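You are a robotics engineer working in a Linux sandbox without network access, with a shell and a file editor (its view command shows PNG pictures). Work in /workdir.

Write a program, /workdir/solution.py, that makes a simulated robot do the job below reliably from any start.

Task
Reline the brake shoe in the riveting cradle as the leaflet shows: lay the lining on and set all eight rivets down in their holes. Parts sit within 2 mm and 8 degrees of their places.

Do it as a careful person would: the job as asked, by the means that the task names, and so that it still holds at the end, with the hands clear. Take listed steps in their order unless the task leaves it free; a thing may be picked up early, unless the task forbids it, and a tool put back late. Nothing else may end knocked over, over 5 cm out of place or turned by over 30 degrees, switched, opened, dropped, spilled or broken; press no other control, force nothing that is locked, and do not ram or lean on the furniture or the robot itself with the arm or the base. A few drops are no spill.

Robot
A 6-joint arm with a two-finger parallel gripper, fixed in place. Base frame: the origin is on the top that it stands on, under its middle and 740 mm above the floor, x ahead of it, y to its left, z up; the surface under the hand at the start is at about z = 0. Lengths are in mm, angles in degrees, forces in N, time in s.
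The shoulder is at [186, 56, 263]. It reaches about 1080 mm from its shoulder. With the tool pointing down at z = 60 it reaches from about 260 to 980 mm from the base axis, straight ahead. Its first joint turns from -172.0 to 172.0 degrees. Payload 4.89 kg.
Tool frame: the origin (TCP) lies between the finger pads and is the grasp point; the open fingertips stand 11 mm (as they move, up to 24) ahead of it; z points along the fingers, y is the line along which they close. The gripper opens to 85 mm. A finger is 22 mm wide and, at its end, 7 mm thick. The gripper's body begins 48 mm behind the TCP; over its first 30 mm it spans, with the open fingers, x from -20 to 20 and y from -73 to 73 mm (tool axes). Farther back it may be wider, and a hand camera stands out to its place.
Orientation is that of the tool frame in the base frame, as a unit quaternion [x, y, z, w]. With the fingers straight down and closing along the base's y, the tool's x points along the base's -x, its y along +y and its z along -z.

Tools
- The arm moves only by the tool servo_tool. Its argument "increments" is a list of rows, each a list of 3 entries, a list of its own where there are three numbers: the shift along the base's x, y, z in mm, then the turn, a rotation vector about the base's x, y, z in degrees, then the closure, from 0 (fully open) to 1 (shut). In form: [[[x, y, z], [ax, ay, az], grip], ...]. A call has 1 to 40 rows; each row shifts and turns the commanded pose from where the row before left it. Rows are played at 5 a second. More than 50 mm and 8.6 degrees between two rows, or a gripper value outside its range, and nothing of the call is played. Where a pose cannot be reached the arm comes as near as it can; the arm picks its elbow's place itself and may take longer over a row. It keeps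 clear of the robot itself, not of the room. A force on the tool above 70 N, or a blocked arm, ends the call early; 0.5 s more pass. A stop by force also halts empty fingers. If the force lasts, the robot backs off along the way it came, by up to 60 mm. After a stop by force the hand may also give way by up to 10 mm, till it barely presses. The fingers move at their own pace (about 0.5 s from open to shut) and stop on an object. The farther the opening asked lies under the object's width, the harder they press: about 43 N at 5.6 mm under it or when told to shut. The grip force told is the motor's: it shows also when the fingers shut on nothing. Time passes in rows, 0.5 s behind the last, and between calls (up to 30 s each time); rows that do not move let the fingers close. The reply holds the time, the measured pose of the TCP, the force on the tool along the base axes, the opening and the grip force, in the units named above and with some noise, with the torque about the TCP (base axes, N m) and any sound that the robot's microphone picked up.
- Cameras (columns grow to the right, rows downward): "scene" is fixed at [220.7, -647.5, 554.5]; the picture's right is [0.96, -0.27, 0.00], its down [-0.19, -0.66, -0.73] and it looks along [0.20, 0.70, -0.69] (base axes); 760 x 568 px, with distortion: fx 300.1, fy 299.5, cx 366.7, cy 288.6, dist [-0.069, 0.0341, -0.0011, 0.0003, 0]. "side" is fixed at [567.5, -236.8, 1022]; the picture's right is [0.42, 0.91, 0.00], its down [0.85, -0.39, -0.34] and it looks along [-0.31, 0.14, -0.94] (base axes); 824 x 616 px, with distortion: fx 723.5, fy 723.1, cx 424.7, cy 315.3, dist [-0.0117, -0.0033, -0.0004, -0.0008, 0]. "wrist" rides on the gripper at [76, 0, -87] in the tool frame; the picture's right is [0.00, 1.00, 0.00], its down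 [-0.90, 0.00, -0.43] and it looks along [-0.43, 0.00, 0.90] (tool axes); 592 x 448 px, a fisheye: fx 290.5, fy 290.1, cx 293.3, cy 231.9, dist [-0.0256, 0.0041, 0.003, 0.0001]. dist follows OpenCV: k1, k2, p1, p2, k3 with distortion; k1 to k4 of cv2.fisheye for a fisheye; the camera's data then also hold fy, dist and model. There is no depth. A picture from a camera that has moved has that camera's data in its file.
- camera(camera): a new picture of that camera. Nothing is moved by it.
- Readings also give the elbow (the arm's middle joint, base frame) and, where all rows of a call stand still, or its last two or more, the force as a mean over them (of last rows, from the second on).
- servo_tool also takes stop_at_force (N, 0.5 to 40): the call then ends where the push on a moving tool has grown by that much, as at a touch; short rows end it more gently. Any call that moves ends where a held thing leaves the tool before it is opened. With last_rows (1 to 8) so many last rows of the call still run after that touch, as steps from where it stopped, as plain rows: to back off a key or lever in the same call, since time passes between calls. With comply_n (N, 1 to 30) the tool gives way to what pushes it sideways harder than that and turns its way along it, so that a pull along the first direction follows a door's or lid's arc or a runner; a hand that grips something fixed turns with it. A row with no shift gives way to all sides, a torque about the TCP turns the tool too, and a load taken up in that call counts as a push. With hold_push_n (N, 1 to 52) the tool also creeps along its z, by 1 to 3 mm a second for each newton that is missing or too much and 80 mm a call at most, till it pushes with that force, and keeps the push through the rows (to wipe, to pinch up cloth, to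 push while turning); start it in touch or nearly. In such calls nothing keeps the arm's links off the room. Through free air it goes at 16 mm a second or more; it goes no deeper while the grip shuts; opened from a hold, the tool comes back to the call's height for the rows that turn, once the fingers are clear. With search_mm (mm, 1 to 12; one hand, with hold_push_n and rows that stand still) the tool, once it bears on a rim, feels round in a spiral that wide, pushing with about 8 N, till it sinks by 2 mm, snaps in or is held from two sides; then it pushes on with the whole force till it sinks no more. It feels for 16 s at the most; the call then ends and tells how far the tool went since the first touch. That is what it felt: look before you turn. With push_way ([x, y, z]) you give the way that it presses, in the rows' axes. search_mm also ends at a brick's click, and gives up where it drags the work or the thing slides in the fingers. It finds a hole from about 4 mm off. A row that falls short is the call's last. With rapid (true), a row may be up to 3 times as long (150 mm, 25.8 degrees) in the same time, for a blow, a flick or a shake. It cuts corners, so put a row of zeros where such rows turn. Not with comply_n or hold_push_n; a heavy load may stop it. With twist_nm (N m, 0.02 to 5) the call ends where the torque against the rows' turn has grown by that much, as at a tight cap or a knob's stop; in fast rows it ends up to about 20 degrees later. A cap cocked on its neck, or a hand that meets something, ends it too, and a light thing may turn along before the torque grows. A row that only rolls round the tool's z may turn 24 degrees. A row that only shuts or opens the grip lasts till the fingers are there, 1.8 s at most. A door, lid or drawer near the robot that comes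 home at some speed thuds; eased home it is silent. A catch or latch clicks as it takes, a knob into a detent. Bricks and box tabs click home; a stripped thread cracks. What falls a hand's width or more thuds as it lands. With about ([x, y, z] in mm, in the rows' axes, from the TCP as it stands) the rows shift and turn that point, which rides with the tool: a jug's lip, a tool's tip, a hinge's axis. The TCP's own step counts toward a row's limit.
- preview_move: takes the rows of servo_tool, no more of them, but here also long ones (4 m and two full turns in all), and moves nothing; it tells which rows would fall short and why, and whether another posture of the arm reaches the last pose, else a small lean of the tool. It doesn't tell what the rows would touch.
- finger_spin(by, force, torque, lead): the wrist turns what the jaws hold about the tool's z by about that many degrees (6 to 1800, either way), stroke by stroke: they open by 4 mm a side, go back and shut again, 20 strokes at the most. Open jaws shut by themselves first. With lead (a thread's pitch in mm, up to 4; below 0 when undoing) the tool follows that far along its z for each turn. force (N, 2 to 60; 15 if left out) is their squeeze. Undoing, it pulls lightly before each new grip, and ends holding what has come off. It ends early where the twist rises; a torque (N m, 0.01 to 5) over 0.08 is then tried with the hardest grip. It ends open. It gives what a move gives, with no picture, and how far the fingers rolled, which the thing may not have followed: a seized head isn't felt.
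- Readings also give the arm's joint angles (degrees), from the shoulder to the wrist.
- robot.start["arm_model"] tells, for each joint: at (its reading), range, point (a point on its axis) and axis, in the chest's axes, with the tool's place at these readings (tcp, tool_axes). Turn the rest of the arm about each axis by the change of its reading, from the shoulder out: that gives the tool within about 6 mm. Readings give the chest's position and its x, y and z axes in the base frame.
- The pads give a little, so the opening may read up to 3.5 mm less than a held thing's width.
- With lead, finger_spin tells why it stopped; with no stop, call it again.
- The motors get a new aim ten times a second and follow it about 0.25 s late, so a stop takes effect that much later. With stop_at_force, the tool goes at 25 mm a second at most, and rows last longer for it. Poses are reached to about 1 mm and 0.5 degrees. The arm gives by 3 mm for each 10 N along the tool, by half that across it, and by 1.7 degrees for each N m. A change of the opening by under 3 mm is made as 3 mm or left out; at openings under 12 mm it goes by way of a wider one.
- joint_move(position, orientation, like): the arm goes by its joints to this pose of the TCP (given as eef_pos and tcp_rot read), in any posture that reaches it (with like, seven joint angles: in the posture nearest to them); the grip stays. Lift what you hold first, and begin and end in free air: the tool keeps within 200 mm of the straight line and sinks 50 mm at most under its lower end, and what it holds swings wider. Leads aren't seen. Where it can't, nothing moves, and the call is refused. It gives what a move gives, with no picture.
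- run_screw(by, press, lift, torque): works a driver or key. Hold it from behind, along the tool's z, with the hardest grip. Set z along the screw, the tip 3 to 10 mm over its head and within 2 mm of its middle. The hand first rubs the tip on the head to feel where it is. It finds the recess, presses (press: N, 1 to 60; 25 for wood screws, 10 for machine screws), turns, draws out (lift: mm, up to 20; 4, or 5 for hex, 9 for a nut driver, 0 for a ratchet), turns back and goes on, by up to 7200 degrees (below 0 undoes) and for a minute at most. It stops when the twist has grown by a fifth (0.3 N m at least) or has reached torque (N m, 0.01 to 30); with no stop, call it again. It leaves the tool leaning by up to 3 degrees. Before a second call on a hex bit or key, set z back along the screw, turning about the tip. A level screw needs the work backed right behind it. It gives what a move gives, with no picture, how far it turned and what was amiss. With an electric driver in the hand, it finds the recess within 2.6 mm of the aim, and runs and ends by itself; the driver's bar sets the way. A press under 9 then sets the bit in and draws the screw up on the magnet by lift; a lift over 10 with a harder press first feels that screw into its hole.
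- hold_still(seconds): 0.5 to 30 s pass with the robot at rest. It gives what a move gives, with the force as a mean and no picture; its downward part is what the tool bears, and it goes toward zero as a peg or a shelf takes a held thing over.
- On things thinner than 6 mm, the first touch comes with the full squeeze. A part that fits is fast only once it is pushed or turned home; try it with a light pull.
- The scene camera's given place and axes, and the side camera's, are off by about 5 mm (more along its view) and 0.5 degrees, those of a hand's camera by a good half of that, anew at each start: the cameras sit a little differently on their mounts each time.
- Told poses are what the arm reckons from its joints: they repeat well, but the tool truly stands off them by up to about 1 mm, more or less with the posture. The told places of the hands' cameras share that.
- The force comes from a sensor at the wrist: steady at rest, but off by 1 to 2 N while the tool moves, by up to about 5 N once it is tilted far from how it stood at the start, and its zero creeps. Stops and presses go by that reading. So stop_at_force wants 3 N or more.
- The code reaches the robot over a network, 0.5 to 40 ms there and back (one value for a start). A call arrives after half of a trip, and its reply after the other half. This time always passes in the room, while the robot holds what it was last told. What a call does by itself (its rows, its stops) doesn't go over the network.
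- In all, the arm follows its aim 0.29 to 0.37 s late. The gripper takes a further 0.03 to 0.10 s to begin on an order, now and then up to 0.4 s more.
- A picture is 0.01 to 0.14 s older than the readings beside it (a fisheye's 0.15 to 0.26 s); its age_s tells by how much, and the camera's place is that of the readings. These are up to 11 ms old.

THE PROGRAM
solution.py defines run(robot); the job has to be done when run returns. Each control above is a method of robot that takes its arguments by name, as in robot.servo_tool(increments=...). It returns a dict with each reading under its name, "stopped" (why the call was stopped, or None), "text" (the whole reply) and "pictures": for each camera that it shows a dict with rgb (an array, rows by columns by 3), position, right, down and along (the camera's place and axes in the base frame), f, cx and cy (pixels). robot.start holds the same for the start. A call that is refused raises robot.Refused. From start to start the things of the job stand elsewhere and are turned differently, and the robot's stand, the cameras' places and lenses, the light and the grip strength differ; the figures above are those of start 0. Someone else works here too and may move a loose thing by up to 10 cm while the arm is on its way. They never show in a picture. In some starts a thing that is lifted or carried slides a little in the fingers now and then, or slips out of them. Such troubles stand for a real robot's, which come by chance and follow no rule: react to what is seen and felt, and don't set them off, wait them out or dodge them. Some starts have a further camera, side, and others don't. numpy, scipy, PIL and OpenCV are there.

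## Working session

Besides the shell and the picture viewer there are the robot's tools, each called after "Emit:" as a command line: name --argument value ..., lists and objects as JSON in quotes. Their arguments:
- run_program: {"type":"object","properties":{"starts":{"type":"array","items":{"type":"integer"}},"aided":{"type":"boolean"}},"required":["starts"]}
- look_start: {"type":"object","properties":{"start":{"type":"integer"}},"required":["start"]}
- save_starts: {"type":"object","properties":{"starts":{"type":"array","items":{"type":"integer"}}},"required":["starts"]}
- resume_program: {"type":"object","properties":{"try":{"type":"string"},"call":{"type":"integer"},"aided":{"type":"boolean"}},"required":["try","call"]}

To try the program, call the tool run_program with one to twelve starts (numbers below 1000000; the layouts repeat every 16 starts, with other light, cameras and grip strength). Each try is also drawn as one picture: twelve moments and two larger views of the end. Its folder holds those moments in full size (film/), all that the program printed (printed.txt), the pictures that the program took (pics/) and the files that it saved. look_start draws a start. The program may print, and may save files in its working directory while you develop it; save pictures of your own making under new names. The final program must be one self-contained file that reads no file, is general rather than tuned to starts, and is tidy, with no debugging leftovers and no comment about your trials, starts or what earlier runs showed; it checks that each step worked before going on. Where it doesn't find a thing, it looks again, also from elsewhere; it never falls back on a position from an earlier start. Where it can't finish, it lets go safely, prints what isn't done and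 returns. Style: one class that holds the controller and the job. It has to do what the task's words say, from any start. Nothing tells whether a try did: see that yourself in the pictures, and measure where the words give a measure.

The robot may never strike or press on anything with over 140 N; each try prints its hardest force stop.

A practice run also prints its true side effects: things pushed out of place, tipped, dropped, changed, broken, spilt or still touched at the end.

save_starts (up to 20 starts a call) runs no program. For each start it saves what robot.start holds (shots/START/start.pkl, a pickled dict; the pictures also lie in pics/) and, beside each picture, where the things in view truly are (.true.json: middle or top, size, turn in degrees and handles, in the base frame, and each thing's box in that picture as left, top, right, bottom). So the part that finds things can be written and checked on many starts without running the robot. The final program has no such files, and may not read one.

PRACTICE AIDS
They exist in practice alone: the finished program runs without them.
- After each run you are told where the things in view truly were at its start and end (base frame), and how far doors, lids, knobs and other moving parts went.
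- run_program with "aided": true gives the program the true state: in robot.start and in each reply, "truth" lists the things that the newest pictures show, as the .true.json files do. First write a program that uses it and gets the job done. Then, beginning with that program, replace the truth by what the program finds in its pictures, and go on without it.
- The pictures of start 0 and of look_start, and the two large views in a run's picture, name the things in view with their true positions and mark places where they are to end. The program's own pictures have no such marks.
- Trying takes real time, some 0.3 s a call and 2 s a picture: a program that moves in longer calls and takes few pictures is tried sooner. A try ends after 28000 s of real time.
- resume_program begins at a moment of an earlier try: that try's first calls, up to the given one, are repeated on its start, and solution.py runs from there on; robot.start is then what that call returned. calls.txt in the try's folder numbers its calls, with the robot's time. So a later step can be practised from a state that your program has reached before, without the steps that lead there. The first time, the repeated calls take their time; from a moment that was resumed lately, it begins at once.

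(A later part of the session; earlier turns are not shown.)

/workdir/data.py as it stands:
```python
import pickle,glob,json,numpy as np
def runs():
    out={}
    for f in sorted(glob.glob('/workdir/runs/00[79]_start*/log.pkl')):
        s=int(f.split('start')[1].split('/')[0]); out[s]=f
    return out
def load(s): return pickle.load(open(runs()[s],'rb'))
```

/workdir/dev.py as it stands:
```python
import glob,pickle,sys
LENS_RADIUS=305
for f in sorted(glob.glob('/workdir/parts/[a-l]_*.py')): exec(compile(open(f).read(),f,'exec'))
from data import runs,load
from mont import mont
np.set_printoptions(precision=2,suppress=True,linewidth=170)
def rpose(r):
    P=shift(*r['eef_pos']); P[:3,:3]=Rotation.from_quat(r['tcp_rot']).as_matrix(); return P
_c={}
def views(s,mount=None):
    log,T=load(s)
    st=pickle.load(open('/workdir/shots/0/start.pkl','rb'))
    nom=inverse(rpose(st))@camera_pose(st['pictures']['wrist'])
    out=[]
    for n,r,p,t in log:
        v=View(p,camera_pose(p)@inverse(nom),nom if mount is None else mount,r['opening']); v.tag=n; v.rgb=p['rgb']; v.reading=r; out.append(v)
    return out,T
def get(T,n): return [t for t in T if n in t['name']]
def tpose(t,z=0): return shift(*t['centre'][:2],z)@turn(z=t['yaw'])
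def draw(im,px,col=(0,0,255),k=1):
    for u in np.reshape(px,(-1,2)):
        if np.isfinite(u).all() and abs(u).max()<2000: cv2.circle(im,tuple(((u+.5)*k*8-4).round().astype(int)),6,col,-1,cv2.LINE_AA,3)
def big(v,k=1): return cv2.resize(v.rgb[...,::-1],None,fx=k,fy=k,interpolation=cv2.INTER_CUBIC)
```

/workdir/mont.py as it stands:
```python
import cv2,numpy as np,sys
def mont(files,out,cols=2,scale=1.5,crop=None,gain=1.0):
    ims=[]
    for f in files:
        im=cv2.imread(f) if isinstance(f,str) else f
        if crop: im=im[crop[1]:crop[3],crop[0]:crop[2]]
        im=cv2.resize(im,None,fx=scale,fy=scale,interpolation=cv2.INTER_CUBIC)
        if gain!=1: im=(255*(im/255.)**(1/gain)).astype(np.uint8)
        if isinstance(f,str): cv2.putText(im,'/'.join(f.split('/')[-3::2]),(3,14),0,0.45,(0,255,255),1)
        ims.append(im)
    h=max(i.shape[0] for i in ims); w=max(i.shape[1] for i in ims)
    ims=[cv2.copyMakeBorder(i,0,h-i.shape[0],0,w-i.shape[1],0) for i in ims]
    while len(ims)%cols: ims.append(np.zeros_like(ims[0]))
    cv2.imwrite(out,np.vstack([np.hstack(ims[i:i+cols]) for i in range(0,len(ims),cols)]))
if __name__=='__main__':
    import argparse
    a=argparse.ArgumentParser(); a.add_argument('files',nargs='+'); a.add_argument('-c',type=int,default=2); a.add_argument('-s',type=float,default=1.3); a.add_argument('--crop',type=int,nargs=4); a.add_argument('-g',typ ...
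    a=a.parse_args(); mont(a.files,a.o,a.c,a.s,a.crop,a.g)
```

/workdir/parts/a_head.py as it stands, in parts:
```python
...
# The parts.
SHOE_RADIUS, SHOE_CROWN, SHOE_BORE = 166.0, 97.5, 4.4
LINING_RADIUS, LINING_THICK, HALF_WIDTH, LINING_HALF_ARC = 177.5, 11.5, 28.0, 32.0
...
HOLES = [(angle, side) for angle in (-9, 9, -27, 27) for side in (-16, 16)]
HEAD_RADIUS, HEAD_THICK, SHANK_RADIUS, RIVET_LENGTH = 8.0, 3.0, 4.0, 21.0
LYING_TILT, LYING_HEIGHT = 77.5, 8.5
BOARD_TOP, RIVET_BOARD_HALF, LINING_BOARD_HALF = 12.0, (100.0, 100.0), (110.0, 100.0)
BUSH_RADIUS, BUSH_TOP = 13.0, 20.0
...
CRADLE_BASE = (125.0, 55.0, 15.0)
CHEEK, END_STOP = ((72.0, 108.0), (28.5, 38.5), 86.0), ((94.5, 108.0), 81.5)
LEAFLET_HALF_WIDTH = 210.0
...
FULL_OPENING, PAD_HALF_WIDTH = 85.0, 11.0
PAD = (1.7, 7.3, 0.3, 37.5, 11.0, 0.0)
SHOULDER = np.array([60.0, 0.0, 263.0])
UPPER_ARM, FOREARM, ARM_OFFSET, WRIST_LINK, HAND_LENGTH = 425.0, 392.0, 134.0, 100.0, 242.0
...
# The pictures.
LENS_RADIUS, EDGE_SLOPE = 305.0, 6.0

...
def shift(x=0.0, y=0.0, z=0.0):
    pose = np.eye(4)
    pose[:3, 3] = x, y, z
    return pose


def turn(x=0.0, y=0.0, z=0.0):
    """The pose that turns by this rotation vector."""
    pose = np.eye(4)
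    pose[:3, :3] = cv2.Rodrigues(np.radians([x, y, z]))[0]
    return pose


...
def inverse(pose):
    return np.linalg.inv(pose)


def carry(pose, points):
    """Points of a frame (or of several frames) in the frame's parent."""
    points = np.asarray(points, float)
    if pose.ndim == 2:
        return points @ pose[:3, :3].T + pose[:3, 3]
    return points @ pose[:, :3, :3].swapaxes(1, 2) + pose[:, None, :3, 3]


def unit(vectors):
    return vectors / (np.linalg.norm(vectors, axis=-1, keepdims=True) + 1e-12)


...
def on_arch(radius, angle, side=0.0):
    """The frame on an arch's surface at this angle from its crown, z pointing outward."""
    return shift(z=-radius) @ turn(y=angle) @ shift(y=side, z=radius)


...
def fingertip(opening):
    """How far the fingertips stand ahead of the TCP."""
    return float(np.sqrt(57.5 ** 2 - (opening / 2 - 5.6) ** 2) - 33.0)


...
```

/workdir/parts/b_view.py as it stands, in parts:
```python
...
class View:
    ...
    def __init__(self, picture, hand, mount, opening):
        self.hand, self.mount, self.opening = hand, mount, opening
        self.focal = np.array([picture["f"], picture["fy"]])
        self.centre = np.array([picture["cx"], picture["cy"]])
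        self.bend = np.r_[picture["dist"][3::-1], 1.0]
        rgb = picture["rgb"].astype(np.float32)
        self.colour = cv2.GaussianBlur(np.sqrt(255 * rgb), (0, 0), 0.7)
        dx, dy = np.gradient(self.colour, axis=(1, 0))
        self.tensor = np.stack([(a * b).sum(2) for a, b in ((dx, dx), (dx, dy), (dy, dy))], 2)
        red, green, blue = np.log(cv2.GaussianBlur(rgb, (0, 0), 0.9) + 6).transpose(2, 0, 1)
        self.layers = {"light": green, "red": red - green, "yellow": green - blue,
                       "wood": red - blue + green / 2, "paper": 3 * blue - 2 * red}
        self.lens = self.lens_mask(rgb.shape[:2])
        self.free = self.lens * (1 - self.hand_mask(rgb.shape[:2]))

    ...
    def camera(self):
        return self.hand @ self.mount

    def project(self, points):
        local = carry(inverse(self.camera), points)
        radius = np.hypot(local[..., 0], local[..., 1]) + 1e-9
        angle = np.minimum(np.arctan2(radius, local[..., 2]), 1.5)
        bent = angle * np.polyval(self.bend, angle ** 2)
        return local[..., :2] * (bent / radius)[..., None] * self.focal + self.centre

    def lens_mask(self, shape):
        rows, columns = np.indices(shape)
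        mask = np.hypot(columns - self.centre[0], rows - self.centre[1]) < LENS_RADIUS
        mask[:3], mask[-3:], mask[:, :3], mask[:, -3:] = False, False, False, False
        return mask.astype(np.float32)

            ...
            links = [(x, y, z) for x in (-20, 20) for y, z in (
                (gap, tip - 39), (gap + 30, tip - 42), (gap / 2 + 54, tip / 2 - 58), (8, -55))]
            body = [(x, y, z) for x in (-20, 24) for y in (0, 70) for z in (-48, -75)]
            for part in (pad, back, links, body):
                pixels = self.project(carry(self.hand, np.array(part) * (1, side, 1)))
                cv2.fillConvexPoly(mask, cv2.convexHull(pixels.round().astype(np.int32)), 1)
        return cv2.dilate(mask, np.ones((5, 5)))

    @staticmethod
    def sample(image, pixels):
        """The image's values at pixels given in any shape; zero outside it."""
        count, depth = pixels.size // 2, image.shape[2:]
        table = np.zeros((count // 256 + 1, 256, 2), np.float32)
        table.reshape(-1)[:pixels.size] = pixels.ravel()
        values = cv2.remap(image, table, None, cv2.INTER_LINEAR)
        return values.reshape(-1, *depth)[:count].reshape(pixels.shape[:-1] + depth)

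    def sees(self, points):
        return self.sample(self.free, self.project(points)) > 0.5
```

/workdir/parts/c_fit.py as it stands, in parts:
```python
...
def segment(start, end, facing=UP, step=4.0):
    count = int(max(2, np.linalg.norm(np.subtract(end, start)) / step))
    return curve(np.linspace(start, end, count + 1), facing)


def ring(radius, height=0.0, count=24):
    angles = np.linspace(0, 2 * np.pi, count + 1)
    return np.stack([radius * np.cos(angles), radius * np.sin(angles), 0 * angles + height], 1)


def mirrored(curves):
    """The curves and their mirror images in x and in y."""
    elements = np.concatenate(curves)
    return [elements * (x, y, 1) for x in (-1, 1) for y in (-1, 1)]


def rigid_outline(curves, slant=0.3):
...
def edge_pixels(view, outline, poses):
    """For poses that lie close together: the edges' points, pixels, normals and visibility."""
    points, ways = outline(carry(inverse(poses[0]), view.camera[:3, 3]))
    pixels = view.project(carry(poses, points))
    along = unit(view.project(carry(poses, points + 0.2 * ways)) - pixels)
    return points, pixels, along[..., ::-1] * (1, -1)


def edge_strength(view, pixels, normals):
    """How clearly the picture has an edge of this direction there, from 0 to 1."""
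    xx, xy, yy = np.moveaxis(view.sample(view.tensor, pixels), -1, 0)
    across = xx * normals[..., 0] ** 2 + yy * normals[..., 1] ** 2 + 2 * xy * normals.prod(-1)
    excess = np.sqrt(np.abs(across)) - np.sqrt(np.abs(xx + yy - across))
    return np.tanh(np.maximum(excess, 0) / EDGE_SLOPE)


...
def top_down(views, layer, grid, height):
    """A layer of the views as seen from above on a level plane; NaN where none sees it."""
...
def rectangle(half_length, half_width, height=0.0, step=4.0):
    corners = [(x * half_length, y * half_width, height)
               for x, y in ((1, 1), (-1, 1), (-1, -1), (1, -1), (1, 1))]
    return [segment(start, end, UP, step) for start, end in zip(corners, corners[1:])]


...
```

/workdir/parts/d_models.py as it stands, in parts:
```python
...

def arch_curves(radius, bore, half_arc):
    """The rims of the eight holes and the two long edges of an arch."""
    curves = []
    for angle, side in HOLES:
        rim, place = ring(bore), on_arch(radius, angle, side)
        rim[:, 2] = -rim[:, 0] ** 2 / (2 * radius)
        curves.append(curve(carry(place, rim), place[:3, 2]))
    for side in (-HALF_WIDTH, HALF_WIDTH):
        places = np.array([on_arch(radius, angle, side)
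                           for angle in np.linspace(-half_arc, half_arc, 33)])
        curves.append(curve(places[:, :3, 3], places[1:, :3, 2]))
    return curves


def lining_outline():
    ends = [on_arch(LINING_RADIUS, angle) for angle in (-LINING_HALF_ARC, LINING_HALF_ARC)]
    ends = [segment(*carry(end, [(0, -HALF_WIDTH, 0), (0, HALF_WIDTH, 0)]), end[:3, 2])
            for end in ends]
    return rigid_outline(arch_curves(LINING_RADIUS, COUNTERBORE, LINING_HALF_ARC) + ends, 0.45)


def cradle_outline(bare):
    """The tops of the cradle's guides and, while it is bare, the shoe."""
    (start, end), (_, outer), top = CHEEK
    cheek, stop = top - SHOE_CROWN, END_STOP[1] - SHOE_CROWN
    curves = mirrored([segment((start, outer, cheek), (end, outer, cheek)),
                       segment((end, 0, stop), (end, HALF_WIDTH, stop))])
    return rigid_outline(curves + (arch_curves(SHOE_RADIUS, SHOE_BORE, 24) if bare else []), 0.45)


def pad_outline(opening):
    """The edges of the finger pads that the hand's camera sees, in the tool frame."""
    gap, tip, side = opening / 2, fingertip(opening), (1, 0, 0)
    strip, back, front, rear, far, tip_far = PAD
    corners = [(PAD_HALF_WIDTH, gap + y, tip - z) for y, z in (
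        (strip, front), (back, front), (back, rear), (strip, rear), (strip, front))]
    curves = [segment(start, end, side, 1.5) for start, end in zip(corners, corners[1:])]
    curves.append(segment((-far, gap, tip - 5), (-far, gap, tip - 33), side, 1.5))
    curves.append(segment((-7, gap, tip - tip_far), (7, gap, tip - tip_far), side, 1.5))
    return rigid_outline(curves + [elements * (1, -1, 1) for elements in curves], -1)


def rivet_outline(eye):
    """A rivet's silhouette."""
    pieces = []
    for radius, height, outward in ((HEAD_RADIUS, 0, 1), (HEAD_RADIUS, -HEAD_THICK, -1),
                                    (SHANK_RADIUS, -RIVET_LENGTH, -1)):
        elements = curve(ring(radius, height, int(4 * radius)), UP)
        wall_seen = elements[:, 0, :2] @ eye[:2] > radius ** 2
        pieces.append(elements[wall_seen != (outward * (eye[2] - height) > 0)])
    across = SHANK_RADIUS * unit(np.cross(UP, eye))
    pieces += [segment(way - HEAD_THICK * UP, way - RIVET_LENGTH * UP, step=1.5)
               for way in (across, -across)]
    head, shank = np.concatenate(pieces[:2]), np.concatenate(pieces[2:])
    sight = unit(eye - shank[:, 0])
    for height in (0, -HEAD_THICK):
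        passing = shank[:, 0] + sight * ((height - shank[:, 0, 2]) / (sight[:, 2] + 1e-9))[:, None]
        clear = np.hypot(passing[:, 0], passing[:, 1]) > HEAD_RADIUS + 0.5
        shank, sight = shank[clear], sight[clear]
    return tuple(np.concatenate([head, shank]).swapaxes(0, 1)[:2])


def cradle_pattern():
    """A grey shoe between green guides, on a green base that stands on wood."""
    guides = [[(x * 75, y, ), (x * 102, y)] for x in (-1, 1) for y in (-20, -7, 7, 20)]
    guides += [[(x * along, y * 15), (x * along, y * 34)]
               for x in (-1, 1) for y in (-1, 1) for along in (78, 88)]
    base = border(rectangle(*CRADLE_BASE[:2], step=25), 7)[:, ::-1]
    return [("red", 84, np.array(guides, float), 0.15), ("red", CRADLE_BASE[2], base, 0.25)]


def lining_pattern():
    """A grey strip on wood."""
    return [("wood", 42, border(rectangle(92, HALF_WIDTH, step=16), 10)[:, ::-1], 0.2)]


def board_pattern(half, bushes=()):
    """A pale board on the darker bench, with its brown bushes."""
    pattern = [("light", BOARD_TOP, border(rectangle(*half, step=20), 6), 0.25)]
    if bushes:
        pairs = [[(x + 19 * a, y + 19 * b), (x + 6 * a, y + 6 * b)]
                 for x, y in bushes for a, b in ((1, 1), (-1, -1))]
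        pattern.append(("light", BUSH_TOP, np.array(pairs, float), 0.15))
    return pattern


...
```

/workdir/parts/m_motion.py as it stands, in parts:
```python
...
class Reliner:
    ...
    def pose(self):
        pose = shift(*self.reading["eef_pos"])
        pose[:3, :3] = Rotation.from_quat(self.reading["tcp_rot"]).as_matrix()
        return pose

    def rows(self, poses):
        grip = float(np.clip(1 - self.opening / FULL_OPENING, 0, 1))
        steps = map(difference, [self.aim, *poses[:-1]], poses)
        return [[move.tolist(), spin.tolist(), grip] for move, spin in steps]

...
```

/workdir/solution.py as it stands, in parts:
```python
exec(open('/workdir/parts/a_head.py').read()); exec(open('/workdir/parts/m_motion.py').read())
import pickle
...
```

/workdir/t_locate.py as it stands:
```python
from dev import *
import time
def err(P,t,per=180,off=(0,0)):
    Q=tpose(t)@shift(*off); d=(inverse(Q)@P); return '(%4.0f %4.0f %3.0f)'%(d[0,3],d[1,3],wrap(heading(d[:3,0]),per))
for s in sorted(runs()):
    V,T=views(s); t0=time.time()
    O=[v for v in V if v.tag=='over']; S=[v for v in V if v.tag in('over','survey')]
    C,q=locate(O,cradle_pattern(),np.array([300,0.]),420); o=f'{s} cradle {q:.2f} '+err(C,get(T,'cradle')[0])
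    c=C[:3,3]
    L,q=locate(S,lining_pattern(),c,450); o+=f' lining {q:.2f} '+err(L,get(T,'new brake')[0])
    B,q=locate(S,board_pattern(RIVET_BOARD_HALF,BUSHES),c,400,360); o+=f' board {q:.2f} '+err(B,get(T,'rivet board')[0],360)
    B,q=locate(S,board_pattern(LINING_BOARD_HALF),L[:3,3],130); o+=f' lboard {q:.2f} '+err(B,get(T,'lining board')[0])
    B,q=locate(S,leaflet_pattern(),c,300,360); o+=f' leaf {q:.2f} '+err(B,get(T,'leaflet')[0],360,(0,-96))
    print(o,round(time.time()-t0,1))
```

```bash
cd /workdir && python3 - <<'EOF'
s=open('/workdir/parts/a_head.py').read()
a=s.index("SHOE_RADIUS, SHOE_CROWN"); b=s.index("HEAD_RADIUS, HEAD_THICK")
s=s[:a]+'''SHOE_RADIUS, SHOE_CROWN, SHOE_HALF_WIDTH, SHOE_BORE = 165.0, 98.0, 29.0, 4.3
LINING_RADIUS, LINING_THICK, LINING_HALF_WIDTH, LINING_HALF_ARC = 176.0, 11.0, 28.0, 32.3
LINING_RISE, COUNTERBORE = 40.0, 8.4
HOLES = [(angle, side) for angle in (-9.0, 9.0, -27.1, 27.1) for side in (-15.8, 15.8)]
'''+s[b:]
s=s.replace("CHEEK, END_STOP = ((72.0, 108.0), (28.5, 38.5), 86.0), ((94.5, 108.0), 81.5)","CHEEK, END_STOP = ((72.0, 108.0), (29.0, 39.0), 85.5), ((94.5, 108.0), 81.0)")
s=s.replace("PAD = (1.7, 7.3, 0.3, 37.5, 11.0, 0.0)\n","")
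open('/workdir/parts/a_head.py','w').write(s)
s=open('/workdir/parts/d_models.py').read()
s=s.replace("def arch_curves(radius, bore, half_arc):","def arch_curves(radius, bore, half_width, half_arc):")
s=s.replace("for side in (-HALF_WIDTH, HALF_WIDTH):","for side in (-half_width, half_width):")
a=s.index("def lining_outline"); b=s.index("def rivet_outline")
s=s[:a]+'''def lining_outline():
    curves = arch_curves(LINING_RADIUS, COUNTERBORE, LINING_HALF_WIDTH, LINING_HALF_ARC)
    for angle in (-LINING_HALF_ARC, LINING_HALF_ARC):
        ends = [on_arch(LINING_RADIUS, angle, side * LINING_HALF_WIDTH) for side in (-1, 1)]
        curves.append(segment(ends[0][:3, 3], ends[1][:3, 3], ends[0][:3, 2]))
    return rigid_outline(curves, 0.45)


def cradle_outline(bare):
    """The tops of the cradle's guides and, while it is bare, the shoe."""
    (start, end), (inner, outer), top = CHEEK
    cheek, stop = top - SHOE_CROWN, END_STOP[1] - SHOE_CROWN
    curves = mirrored([segment((start, outer, cheek), (end, outer, cheek), step=2),
                       segment((end, 0, stop), (end, inner, stop), step=2)])
    if bare:
        curves += arch_curves(SHOE_RADIUS, SHOE_BORE, SHOE_HALF_WIDTH, 24)
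    return rigid_outline(curves, 0.45)


def pad_outline(opening):
    """The finger pads in the tool frame: their grey flanks and the far edges of their faces."""
    flank = [(11, 1.6, -2.7), (11, 6.9, -2.7), (11, 6.9, -37), (11, 1.6, -37), (11, 1.6, -2.7)]
    edges = [*zip(flank, flank[1:]), ((-10.3, 0, -5), (-10.3, 0, -33)), ((-7, 0, 0), (7, 0, 0))]
    tip = np.array([0, opening / 2, fingertip(opening)])
    curves = [segment(tip + start, tip + end, step=1.5) for start, end in edges]
    return rigid_outline(curves + [elements * (1, -1, 1) for elements in curves], -2)


'''+s[b:]
s=s.replace("rectangle(92, HALF_WIDTH","rectangle(92, LINING_HALF_WIDTH").replace("(x * 75, y, )","(x * 75, y)")
s=s.replace('[("light", BOARD_TOP','[("blue", BOARD_TOP').replace('("light", BUSH_TOP','("blue", BUSH_TOP')
open('/workdir/parts/d_models.py','w').write(s)
s=open('/workdir/parts/b_view.py').read()
s=s.replace('{"light": green,','{"light": green, "blue": blue,')
open('/workdir/parts/b_view.py','w').write(s)
EOF
python3 t_locate.py | cut -d')' -f3,4
python3 - <<'EOF'
from dev import *
M=pickle.load(open('mounts2.pkl','rb')); rows=[]
for s in (17,19,20,23,28,30,24):
    V,T=views(s,M[s]); S=[v for v in V if v.tag=='survey']; row=[]
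    for t in get(T,'brass'):
        c=np.array(t['centre']); S.sort(key=lambda v:np.linalg.norm(v.camera[:2,3]-c[:2])); 
        for v in S[:2]:
            u=v.project(c+[0,0,5]); row.append(cv2.resize(cv2.getRectSubPix(np.ascontiguousarray(v.rgb[...,::-1]),(38,38),tuple(u)),None,fx=3,fy=3,interpolation=cv2.INTER_CUBIC))
    rows.append(np.hstack(row))
cv2.imwrite('v/a.png',np.vstack(rows))
EOF
```

```text
 board 0.94 (   0    5   0) lboard 1.00 (   1    6  -1
 board 0.94 (   1   -5   0) lboard 1.00 (   2   -1  -1
 board 0.98 (   2    3  -1) lboard 0.99 (   7    3   1
 board 1.00 (   3   -7   0) lboard 1.00 (   5   -4  -1
 board 0.94 (   1   -4  -0) lboard 0.99 (   2    1   1
 board 1.00 (  -3    1   0) lboard 1.00 (   1    2   1
 board 0.98 (   1   -7   0) lboard 1.00 (   5   -3   0
 board 0.98 (   1   -3   0) lboard 1.00 (   5   -3   0
 board 1.00 (   1   -3   0) lboard 0.99 (  -1   -0  -1
 board 1.00 (  -4   -3   0) lboard 1.00 (   2   -3   0
 board 0.99 (  -4    0   0) lboard 1.00 (  -0    1   0
 board 0.99 (   2   -0  -1) lboard 1.00 (   1   -3   0
 board 1.00 (  -3   -3   0) lboard 1.00 (  -1   -1   1
 board 0.97 (  -2    2   0) lboard 1.00 (   4   -1   0
 board 0.99 (  -0   -6   2) lboard 1.00 (   3   -7   0
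```

View /workdir/v/a.png

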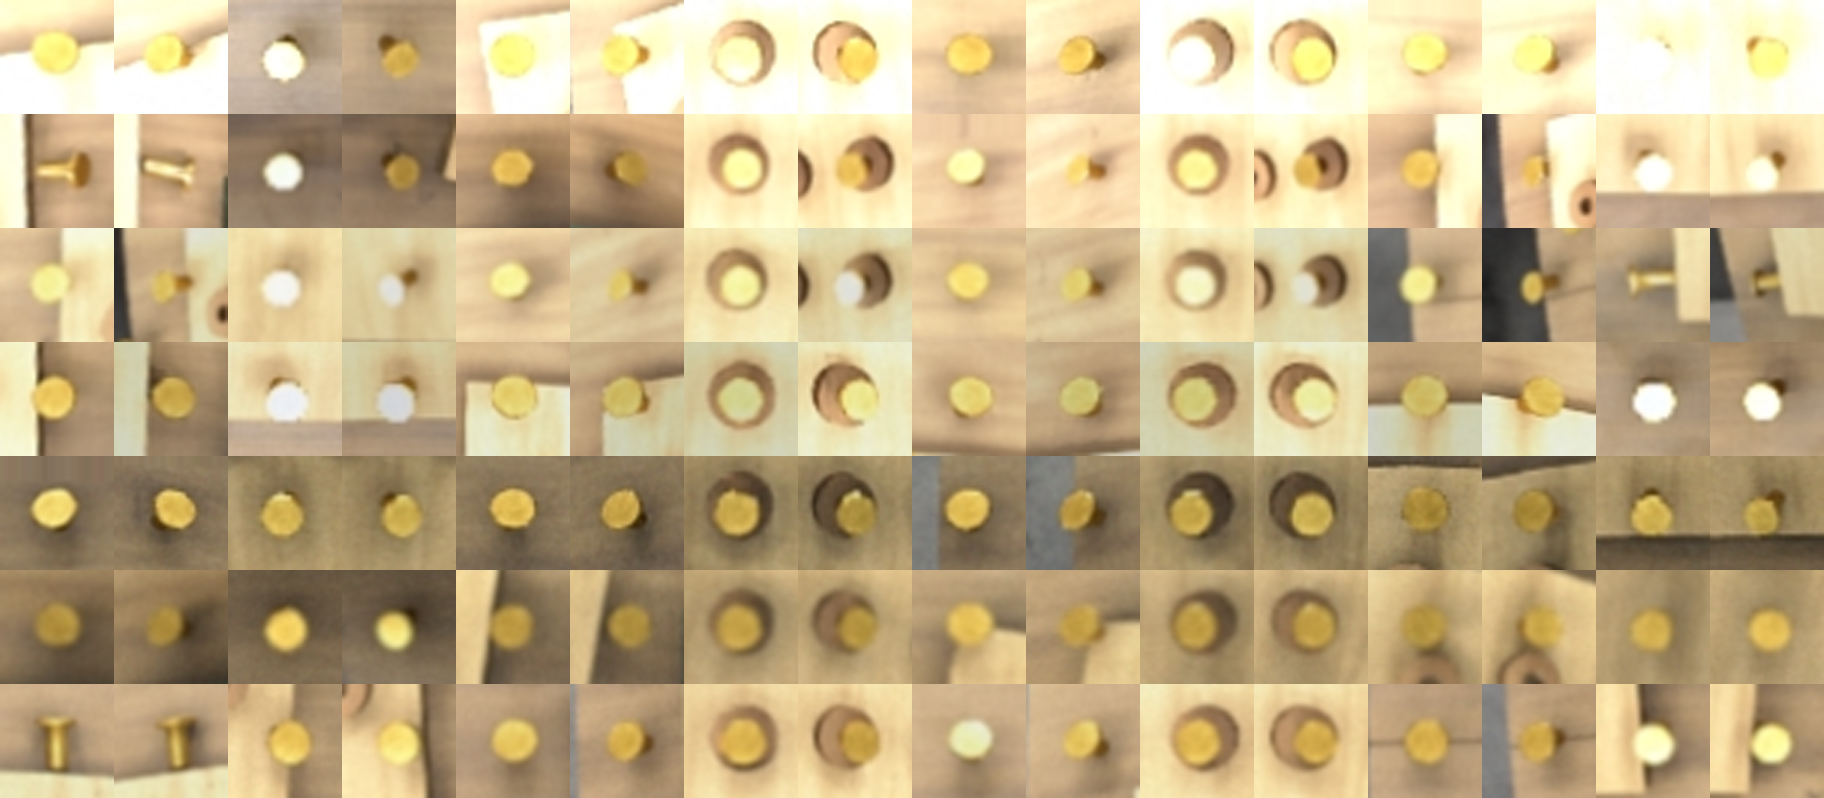

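```bash
cd /workdir && python3 - <<'EOF'
s=open('/workdir/parts/b_view.py').read()
s=s.replace('''        self.layers = {"light": green, "blue": blue, "red": red - green, "yellow": green - blue,
                       "wood": red - blue + green / 2, "paper": 3 * blue - 2 * red}
''','''        self.layers = {"blue": blue, "red": red - green, "wood": red - blue + green / 2,
                       "paper": 3 * blue - 2 * red, "brass": self.brass(green, blue)}
''')
s=s.replace('''    def lens_mask(''','''    @staticmethod
    def brass(green, blue):
        """From 0 to 1 on small spots that are yellower than their ground, or glare white."""
        disc = cv2.getStructuringElement(cv2.MORPH_ELLIPSE, (41, 41))
        yellow = np.maximum(green - blue, min(0.3, np.percentile(green - blue, 50)))
        gold = cv2.morphologyEx(yellow, cv2.MORPH_TOPHAT, disc) / 0.3
        glare = cv2.morphologyEx(blue, cv2.MORPH_TOPHAT, disc) / 0.4 * (green > 5.35)
        return np.clip(np.maximum(gold, 0.8 * np.minimum(glare, 1)), 0, 1)

    def lens_mask(''')
open('/workdir/parts/b_view.py','w').write(s)
EOF
cat > parts/e_rivets.py <<'EOF'


def grid_of(pose, reach, cell):
    """The pose shifted over a level grid, the unshifted one first."""
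    steps = sorted(np.arange(-reach, reach + cell / 2, cell), key=abs)
    poses = np.tile(pose, (len(steps) ** 2, 1, 1))
    poses[:, :2, 3] += list(product(steps, steps))
    return poses


def rivet_match(views, poses):
    """How well the views show a rivet's silhouette with brass inside it, for each pose."""
    inside = np.vstack([ring(4.5, -1, 6)[1:], [(0, 0, -1), (0, 0, -8), (0, 0, -13)]])
    scores = []
    for view in views:
        _, pixels, normals = edge_pixels(view, rivet_outline, poses)
        edges = (edge_strength(view, pixels, normals) * view.sample(view.free, pixels)).mean(1)
        brass = view.sample(view.layers["brass"], view.project(carry(poses, inside))).mean(1)
        scores.append(edges * np.sqrt(brass))
    return np.mean(scores, 0)


def best_views(views, point, count=3):
    """The views that see a point most steeply and closely."""
    def remoteness(view):
        way = view.camera[:3, 3] - point
        return np.linalg.norm(way) / unit(way)[2] ** 2
    around = point + ring(10, count=4)
    return sorted((view for view in views if view.sees(around).all()), key=remoteness)[:count]


def rivet_near(views, point, reach=12.0):
    """The rivet that stands, lies or stands on its head near a point, and how well it matches."""
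    views = best_views(views, point)
    if not views:
        return None, 0.0
    standing, upside_down = shift(z=RIVET_LENGTH), turn(x=180)
    lying = [turn(z=yaw) @ shift(8, 0, LYING_HEIGHT) @ turn(y=LYING_TILT)
             for yaw in range(0, 360, 20)]
    results = []
    for rests in ([standing], [upside_down], lying):
        best, best_score = None, -1.0
        for rest, ground in product(rests, (0.0, BOARD_TOP)):
            poses = grid_of(shift(*point[:2], ground) @ rest, reach, 1.5)
            scores = rivet_match(views, poses)
            if scores.max() > best_score:
                best, best_score = poses[scores.argmax()], scores.max()
        best = settle_rivet(views, best)
        results.append((best, rivet_match(views, best[None])[0]))
        if results[-1][1] > CLEAR_RIVET:
            break
    return max(results, key=lambda result: result[1])


def settle_rivet(views, pose):
    """Fit a rivet that rests on something level."""
    level = shift(*pose[:3, 3])
    rest = inverse(level) @ pose

    def outline(eye):
        points, ways = rivet_outline(carry(inverse(rest), eye))
        return carry(rest, points), ways @ rest[:3, :3].T
    spread = (2, 2, 0, 0, 0, 0 if abs(pose[2, 2]) > 0.9 else 8)
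    return fit([(view, outline) for view in views], level, spread, (3, 2, 1.5))[0] @ rest


def brass_spots(views, centre, reach, cell=2.0):
    """Places on the bench where some view shows a spot of brass, the clearest first."""
    steps = np.arange(-reach, reach, cell)
    grid = np.dstack(np.meshgrid(steps, steps, indexing="ij")) + centre[:2]
    spots = np.zeros(grid.shape[:2])
    for view in views:
        brass = np.nan_to_num(top_down([view], "brass", grid, RIVET_LENGTH))
        spot = ndimage.gaussian_filter(brass, 3 / cell) - ndimage.gaussian_filter(brass, 12 / cell)
        np.maximum(spots, spot, out=spots)
    peaks = (spots > 0.3) & (spots == ndimage.maximum_filter(spots, int(18 / cell)))
    return [np.r_[place, RIVET_LENGTH] for place in grid[peaks][np.argsort(-spots[peaks])]]
EOF
sed -i 's/^LENS_RADIUS, EDGE_SLOPE = 305.0, 6.0/LENS_RADIUS, EDGE_SLOPE = 305.0, 6.0\nCLEAR_RIVET, LEAST_RIVET = 0.95, 0.45/' parts/a_head.py
cat > t_riv.py <<'EOF'
from dev import *
import time
M=pickle.load(open('mounts2.pkl','rb'))
for s in sorted(runs()):
    V,T=views(s,M[s]); S=[v for v in V if v.tag=='survey']; t0=time.time()
    C=tpose(get(T,'cradle')[0]); F=tpose(get(T,'leaflet')[0]); R=np.array([t['centre'] for t in get(T,'brass')])
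    sp=[p for p in brass_spots(S,C[:3,3],480) if not(abs(carry(inverse(F),p)[0])<230 and carry(inverse(F),p)[1]>-100)]
    tr={}; fa=[]
    for p in sp:
        P,q=rivet_near(S,p)
        if P is None: continue
        c=carry(P,(0,0,-10.5)); d=np.linalg.norm(R-c,axis=1); i=d.argmin()
        if d[i]<3.5: tr[i]=max(tr.get(i,(0,0)),(round(float(q),2),round(float(d[i]),1)))
        else: fa.append((round(float(q),2),int(d[i]),c.round().astype(int).tolist()))
    fa.sort(reverse=True)
    print(s,len(sp),len(tr),[q for q,d in sorted(tr.values())],max(d for q,d in tr.values()),fa[:2],round(time.time()-t0))
EOF
python3 t_riv.py
```

```text
16 67 8 [0.78, 0.79, 0.82, 0.85, 0.86, 0.87, 0.88, 0.92] 1.1 [(0.51, 11, [160, -310, 10]), (0.38, 42, [251, -420, 22])] 36
17 84 7 [0.6, 0.66, 0.79, 0.8, 0.81, 0.88, 0.89] 1.2 [(0.43, 49, [274, -236, 10]), (0.41, 359, [222, 335, 22])] 42
18 47 8 [0.76, 0.8, 0.8, 0.83, 0.83, 0.86, 0.9, 0.93] 1.4 [(0.27, 154, [327, 98, 18]), (0.26, 297, [646, -344, 18])] 21
19 64 8 [0.6, 0.67, 0.68, 0.68, 0.7, 0.73, 0.81, 0.82] 1.7 [(0.45, 49, [280, -304, 18]), (0.43, 194, [207, 216, 22])] 23
20 58 5 [0.62, 0.63, 0.69, 0.75, 0.87] 2.1 [(0.49, 7, [415, -357, 6]), (0.43, 411, [214, 188, 22])] 22
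21 25 7 [0.67, 0.67, 0.7, 0.7, 0.81, 0.9, 0.93] 1.1 [(0.52, 6, [240, -452, 6]), (0.38, 29, [325, -383, 6])] 10
22 50 8 [0.77, 0.77, 0.79, 0.82, 0.84, 0.92, 0.93, 0.93] 0.9 [(0.42, 272, [664, -355, 6]), (0.37, 243, [649, -465, 6])] 22
23 64 8 [0.7, 0.75, 0.75, 0.77, 0.77, 0.78, 0.85, 0.88] 1.2 [(0.55, 35, [265, -162, 10]), (0.4, 52, [223, -144, 22])] 30
24 51 8 [0.56, 0.74, 0.76, 0.77, 0.79, 0.82, 0.82, 0.85] 1.3 [(0.4, 117, [224, -243, 22]), (0.4, 116, [224, -243, 22])] 23
25 61 8 [0.62, 0.8, 0.81, 0.83, 0.86, 0.87, 0.92, 0.95] 2.8 [(0.37, 130, [524, -287, 18]), (0.35, 519, [635, 211, 18])] 27
26 65 8 [0.82, 0.82, 0.84, 0.89, 0.92, 0.92, 0.94, 0.95] 0.9 [(0.5, 13, [343, -311, 10]), (0.38, 299, [271, 118, 22])] 30
28 46 8 [0.81, 0.82, 0.83, 0.85, 0.86, 0.91, 0.93, 0.93] 1.4 [(0.38, 15, [357, -382, 10]), (0.35, 529, [690, 160, 6])] 22
29 65 8 [0.81, 0.81, 0.83, 0.85, 0.9, 0.92, 0.94, 0.95] 1.4 [(0.42, 39, [224, -144, 22]), (0.36, 46, [221, -327, 10])] 28
30 51 8 [0.72, 0.73, 0.74, 0.77, 0.77, 0.79, 0.81, 0.86] 1.8 [(0.39, 13, [210, -314, 18]), (0.36, 4, [265, -122, 10])] 24
43 50 8 [0.77, 0.8, 0.8, 0.81, 0.84, 0.87, 0.88, 0.89] 2.1 [(0.36, 14, [516, -21, 10]), (0.35, 203, [98, 288, 22])] 23
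```

```bash
cd /workdir && python3 - <<'EOF'
from dev import *
M=pickle.load(open('mounts2.pkl','rb')); ims=[]
for s,i in ((17,3),(17,4),(20,0),(23,3),(21,0),(24,4)):
    V,T=views(s,M[s]); v=[v for v in V if v.tag=='survey'][i]
    ims+=[big(v)[:300],cv2.cvtColor((v.layers['brass']*v.free*255).astype(np.uint8),cv2.COLOR_GRAY2BGR)[:300]]
mont(ims,'v/a.png',4,.8)
EOF
```

```text
(no output)
```

View /workdir/v/a.png

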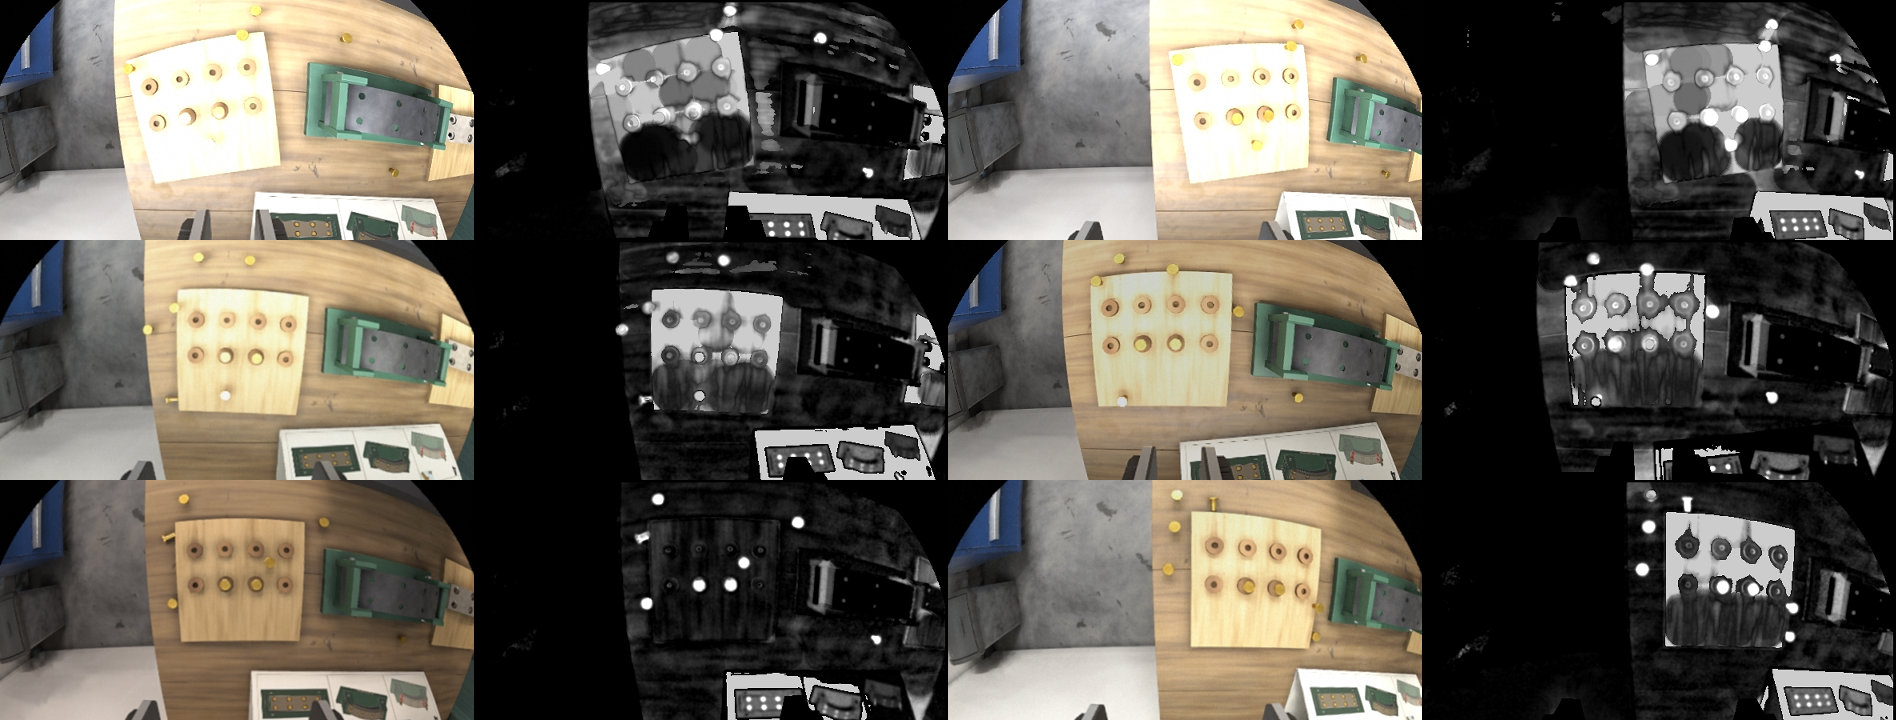

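```bash
cd /workdir && python3 - <<'EOF'
s=open('/workdir/parts/b_view.py').read()
a=s.index("    @staticmethod\n    def brass"); b=s.index("    def lens_mask")
s=s[:a]+'''    def brass(self, green, blue):
        """From 0 to 1 on spots that are yellower than the wood around them, or glare white."""
        def ground(layer):
            return cv2.medianBlur(np.clip(layer * 200, 0, 255).astype(np.uint8), size) / 200
        size = 2 * int(3 * HEAD_RADIUS * self.focal[0] / max(self.camera[2, 3] - 20, 130)) + 1
        yellow = green - blue
        gold = (yellow - np.maximum(ground(yellow), 0.22) - 0.04) / 0.2
        glare = np.minimum((blue - 4.4 - ground(blue - 4.4)) / 0.25, (0.28 - yellow) / 0.1)
        glare = 0.7 * np.minimum(glare, 1) * (green > 5.35) * (ground(yellow) > 0.12)
        return np.clip(np.maximum(gold, glare), 0, 1).astype(np.float32)

'''+s[b:]
open('/workdir/parts/b_view.py','w').write(s)
EOF
python3 - <<'EOF'
from dev import *
M=pickle.load(open('mounts2.pkl','rb')); ims=[]
for s,i in ((17,3),(17,4),(20,0),(23,3),(21,0),(28,4)):
    V,T=views(s,M[s]); v=[v for v in V if v.tag=='survey'][i]
    ims+=[big(v)[:300],cv2.cvtColor((v.layers['brass']*v.free*255).astype(np.uint8),cv2.COLOR_GRAY2BGR)[:300]]
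mont(ims,'v/a.png',4,.8)
EOF
python3 t_riv.py
```

```text
16 24 8 [0.64, 0.79, 0.79, 0.82, 0.85, 0.86, 0.87, 0.88] 1.1 [(0.35, 98, [471, -251, 6]), (0.35, 98, [471, -251, 6])] 9
17 49 5 [0.32, 0.79, 0.81, 0.88, 0.89] 1.3 [(0.44, 13, [222, -231, 18]), (0.42, 5, [329, -270, 22])] 19
18 10 8 [0.76, 0.8, 0.8, 0.83, 0.83, 0.86, 0.9, 0.93] 1.4 [(0.52, 13, [333, -380, 10]), (0.06, 49, [376, -234, 18])] 4
19 30 8 [0.55, 0.64, 0.65, 0.67, 0.68, 0.69, 0.79, 0.82] 1.8 [(0.43, 20, [330, -278, 6]), (0.41, 35, [233, -149, 22])] 10
20 38 6 [0.51, 0.56, 0.62, 0.65, 0.75, 0.88] 1.9 [(0.5, 4, [340, -214, 18]), (0.47, 7, [415, -357, 6])] 13
21 16 7 [0.67, 0.67, 0.7, 0.7, 0.81, 0.91, 0.93] 1.1 [(0.5, 17, [244, -443, 22]), (0.4, 17, [323, -375, 18])] 6
22 29 8 [0.77, 0.77, 0.79, 0.82, 0.84, 0.93, 0.93, 0.93] 0.9 [(0.35, 14, [304, -238, 22]), (0.32, 13, [322, -305, 10])] 11
23 46 8 [0.69, 0.7, 0.71, 0.72, 0.78, 0.78, 0.84, 0.85] 1.0 [(0.45, 50, [265, -207, 10]), (0.44, 50, [265, -207, 10])] 18
24 34 8 [0.55, 0.56, 0.67, 0.77, 0.79, 0.82, 0.82, 0.85] 1.3 [(0.33, 16, [210, -390, 6]), (0.3, 24, [321, -294, 6])] 13
25 24 8 [0.64, 0.8, 0.81, 0.83, 0.86, 0.87, 0.92, 0.95] 2.7 [(0.23, 518, [636, 208, 18]), (0.22, 54, [260, -323, 10])] 10
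26 47 8 [0.82, 0.82, 0.84, 0.89, 0.91, 0.92, 0.94, 0.95] 0.9 [(0.49, 13, [343, -311, 10]), (0.3, 299, [271, 118, 22])] 19
28 32 8 [0.81, 0.82, 0.83, 0.85, 0.86, 0.91, 0.93, 0.93] 1.4 [(0.35, 15, [357, -382, 10]), (0.22, 560, [674, 204, 18])] 14
29 34 8 [0.81, 0.82, 0.83, 0.83, 0.85, 0.9, 0.94, 0.95] 1.6 [(0.33, 46, [221, -327, 10]), (0.28, 19, [228, -258, 18])] 14
30 16 8 [0.72, 0.73, 0.74, 0.77, 0.77, 0.79, 0.81, 0.86] 1.4 [(0.16, 236, [321, 193, 22]), (0.12, 186, [537, -219, 10])] 7
43 35 8 [0.77, 0.8, 0.8, 0.81, 0.84, 0.87, 0.88, 0.89] 2.1 [(0.5, 13, [513, -20, 10]), (0.31, 85, [561, 175, 10])] 14
```

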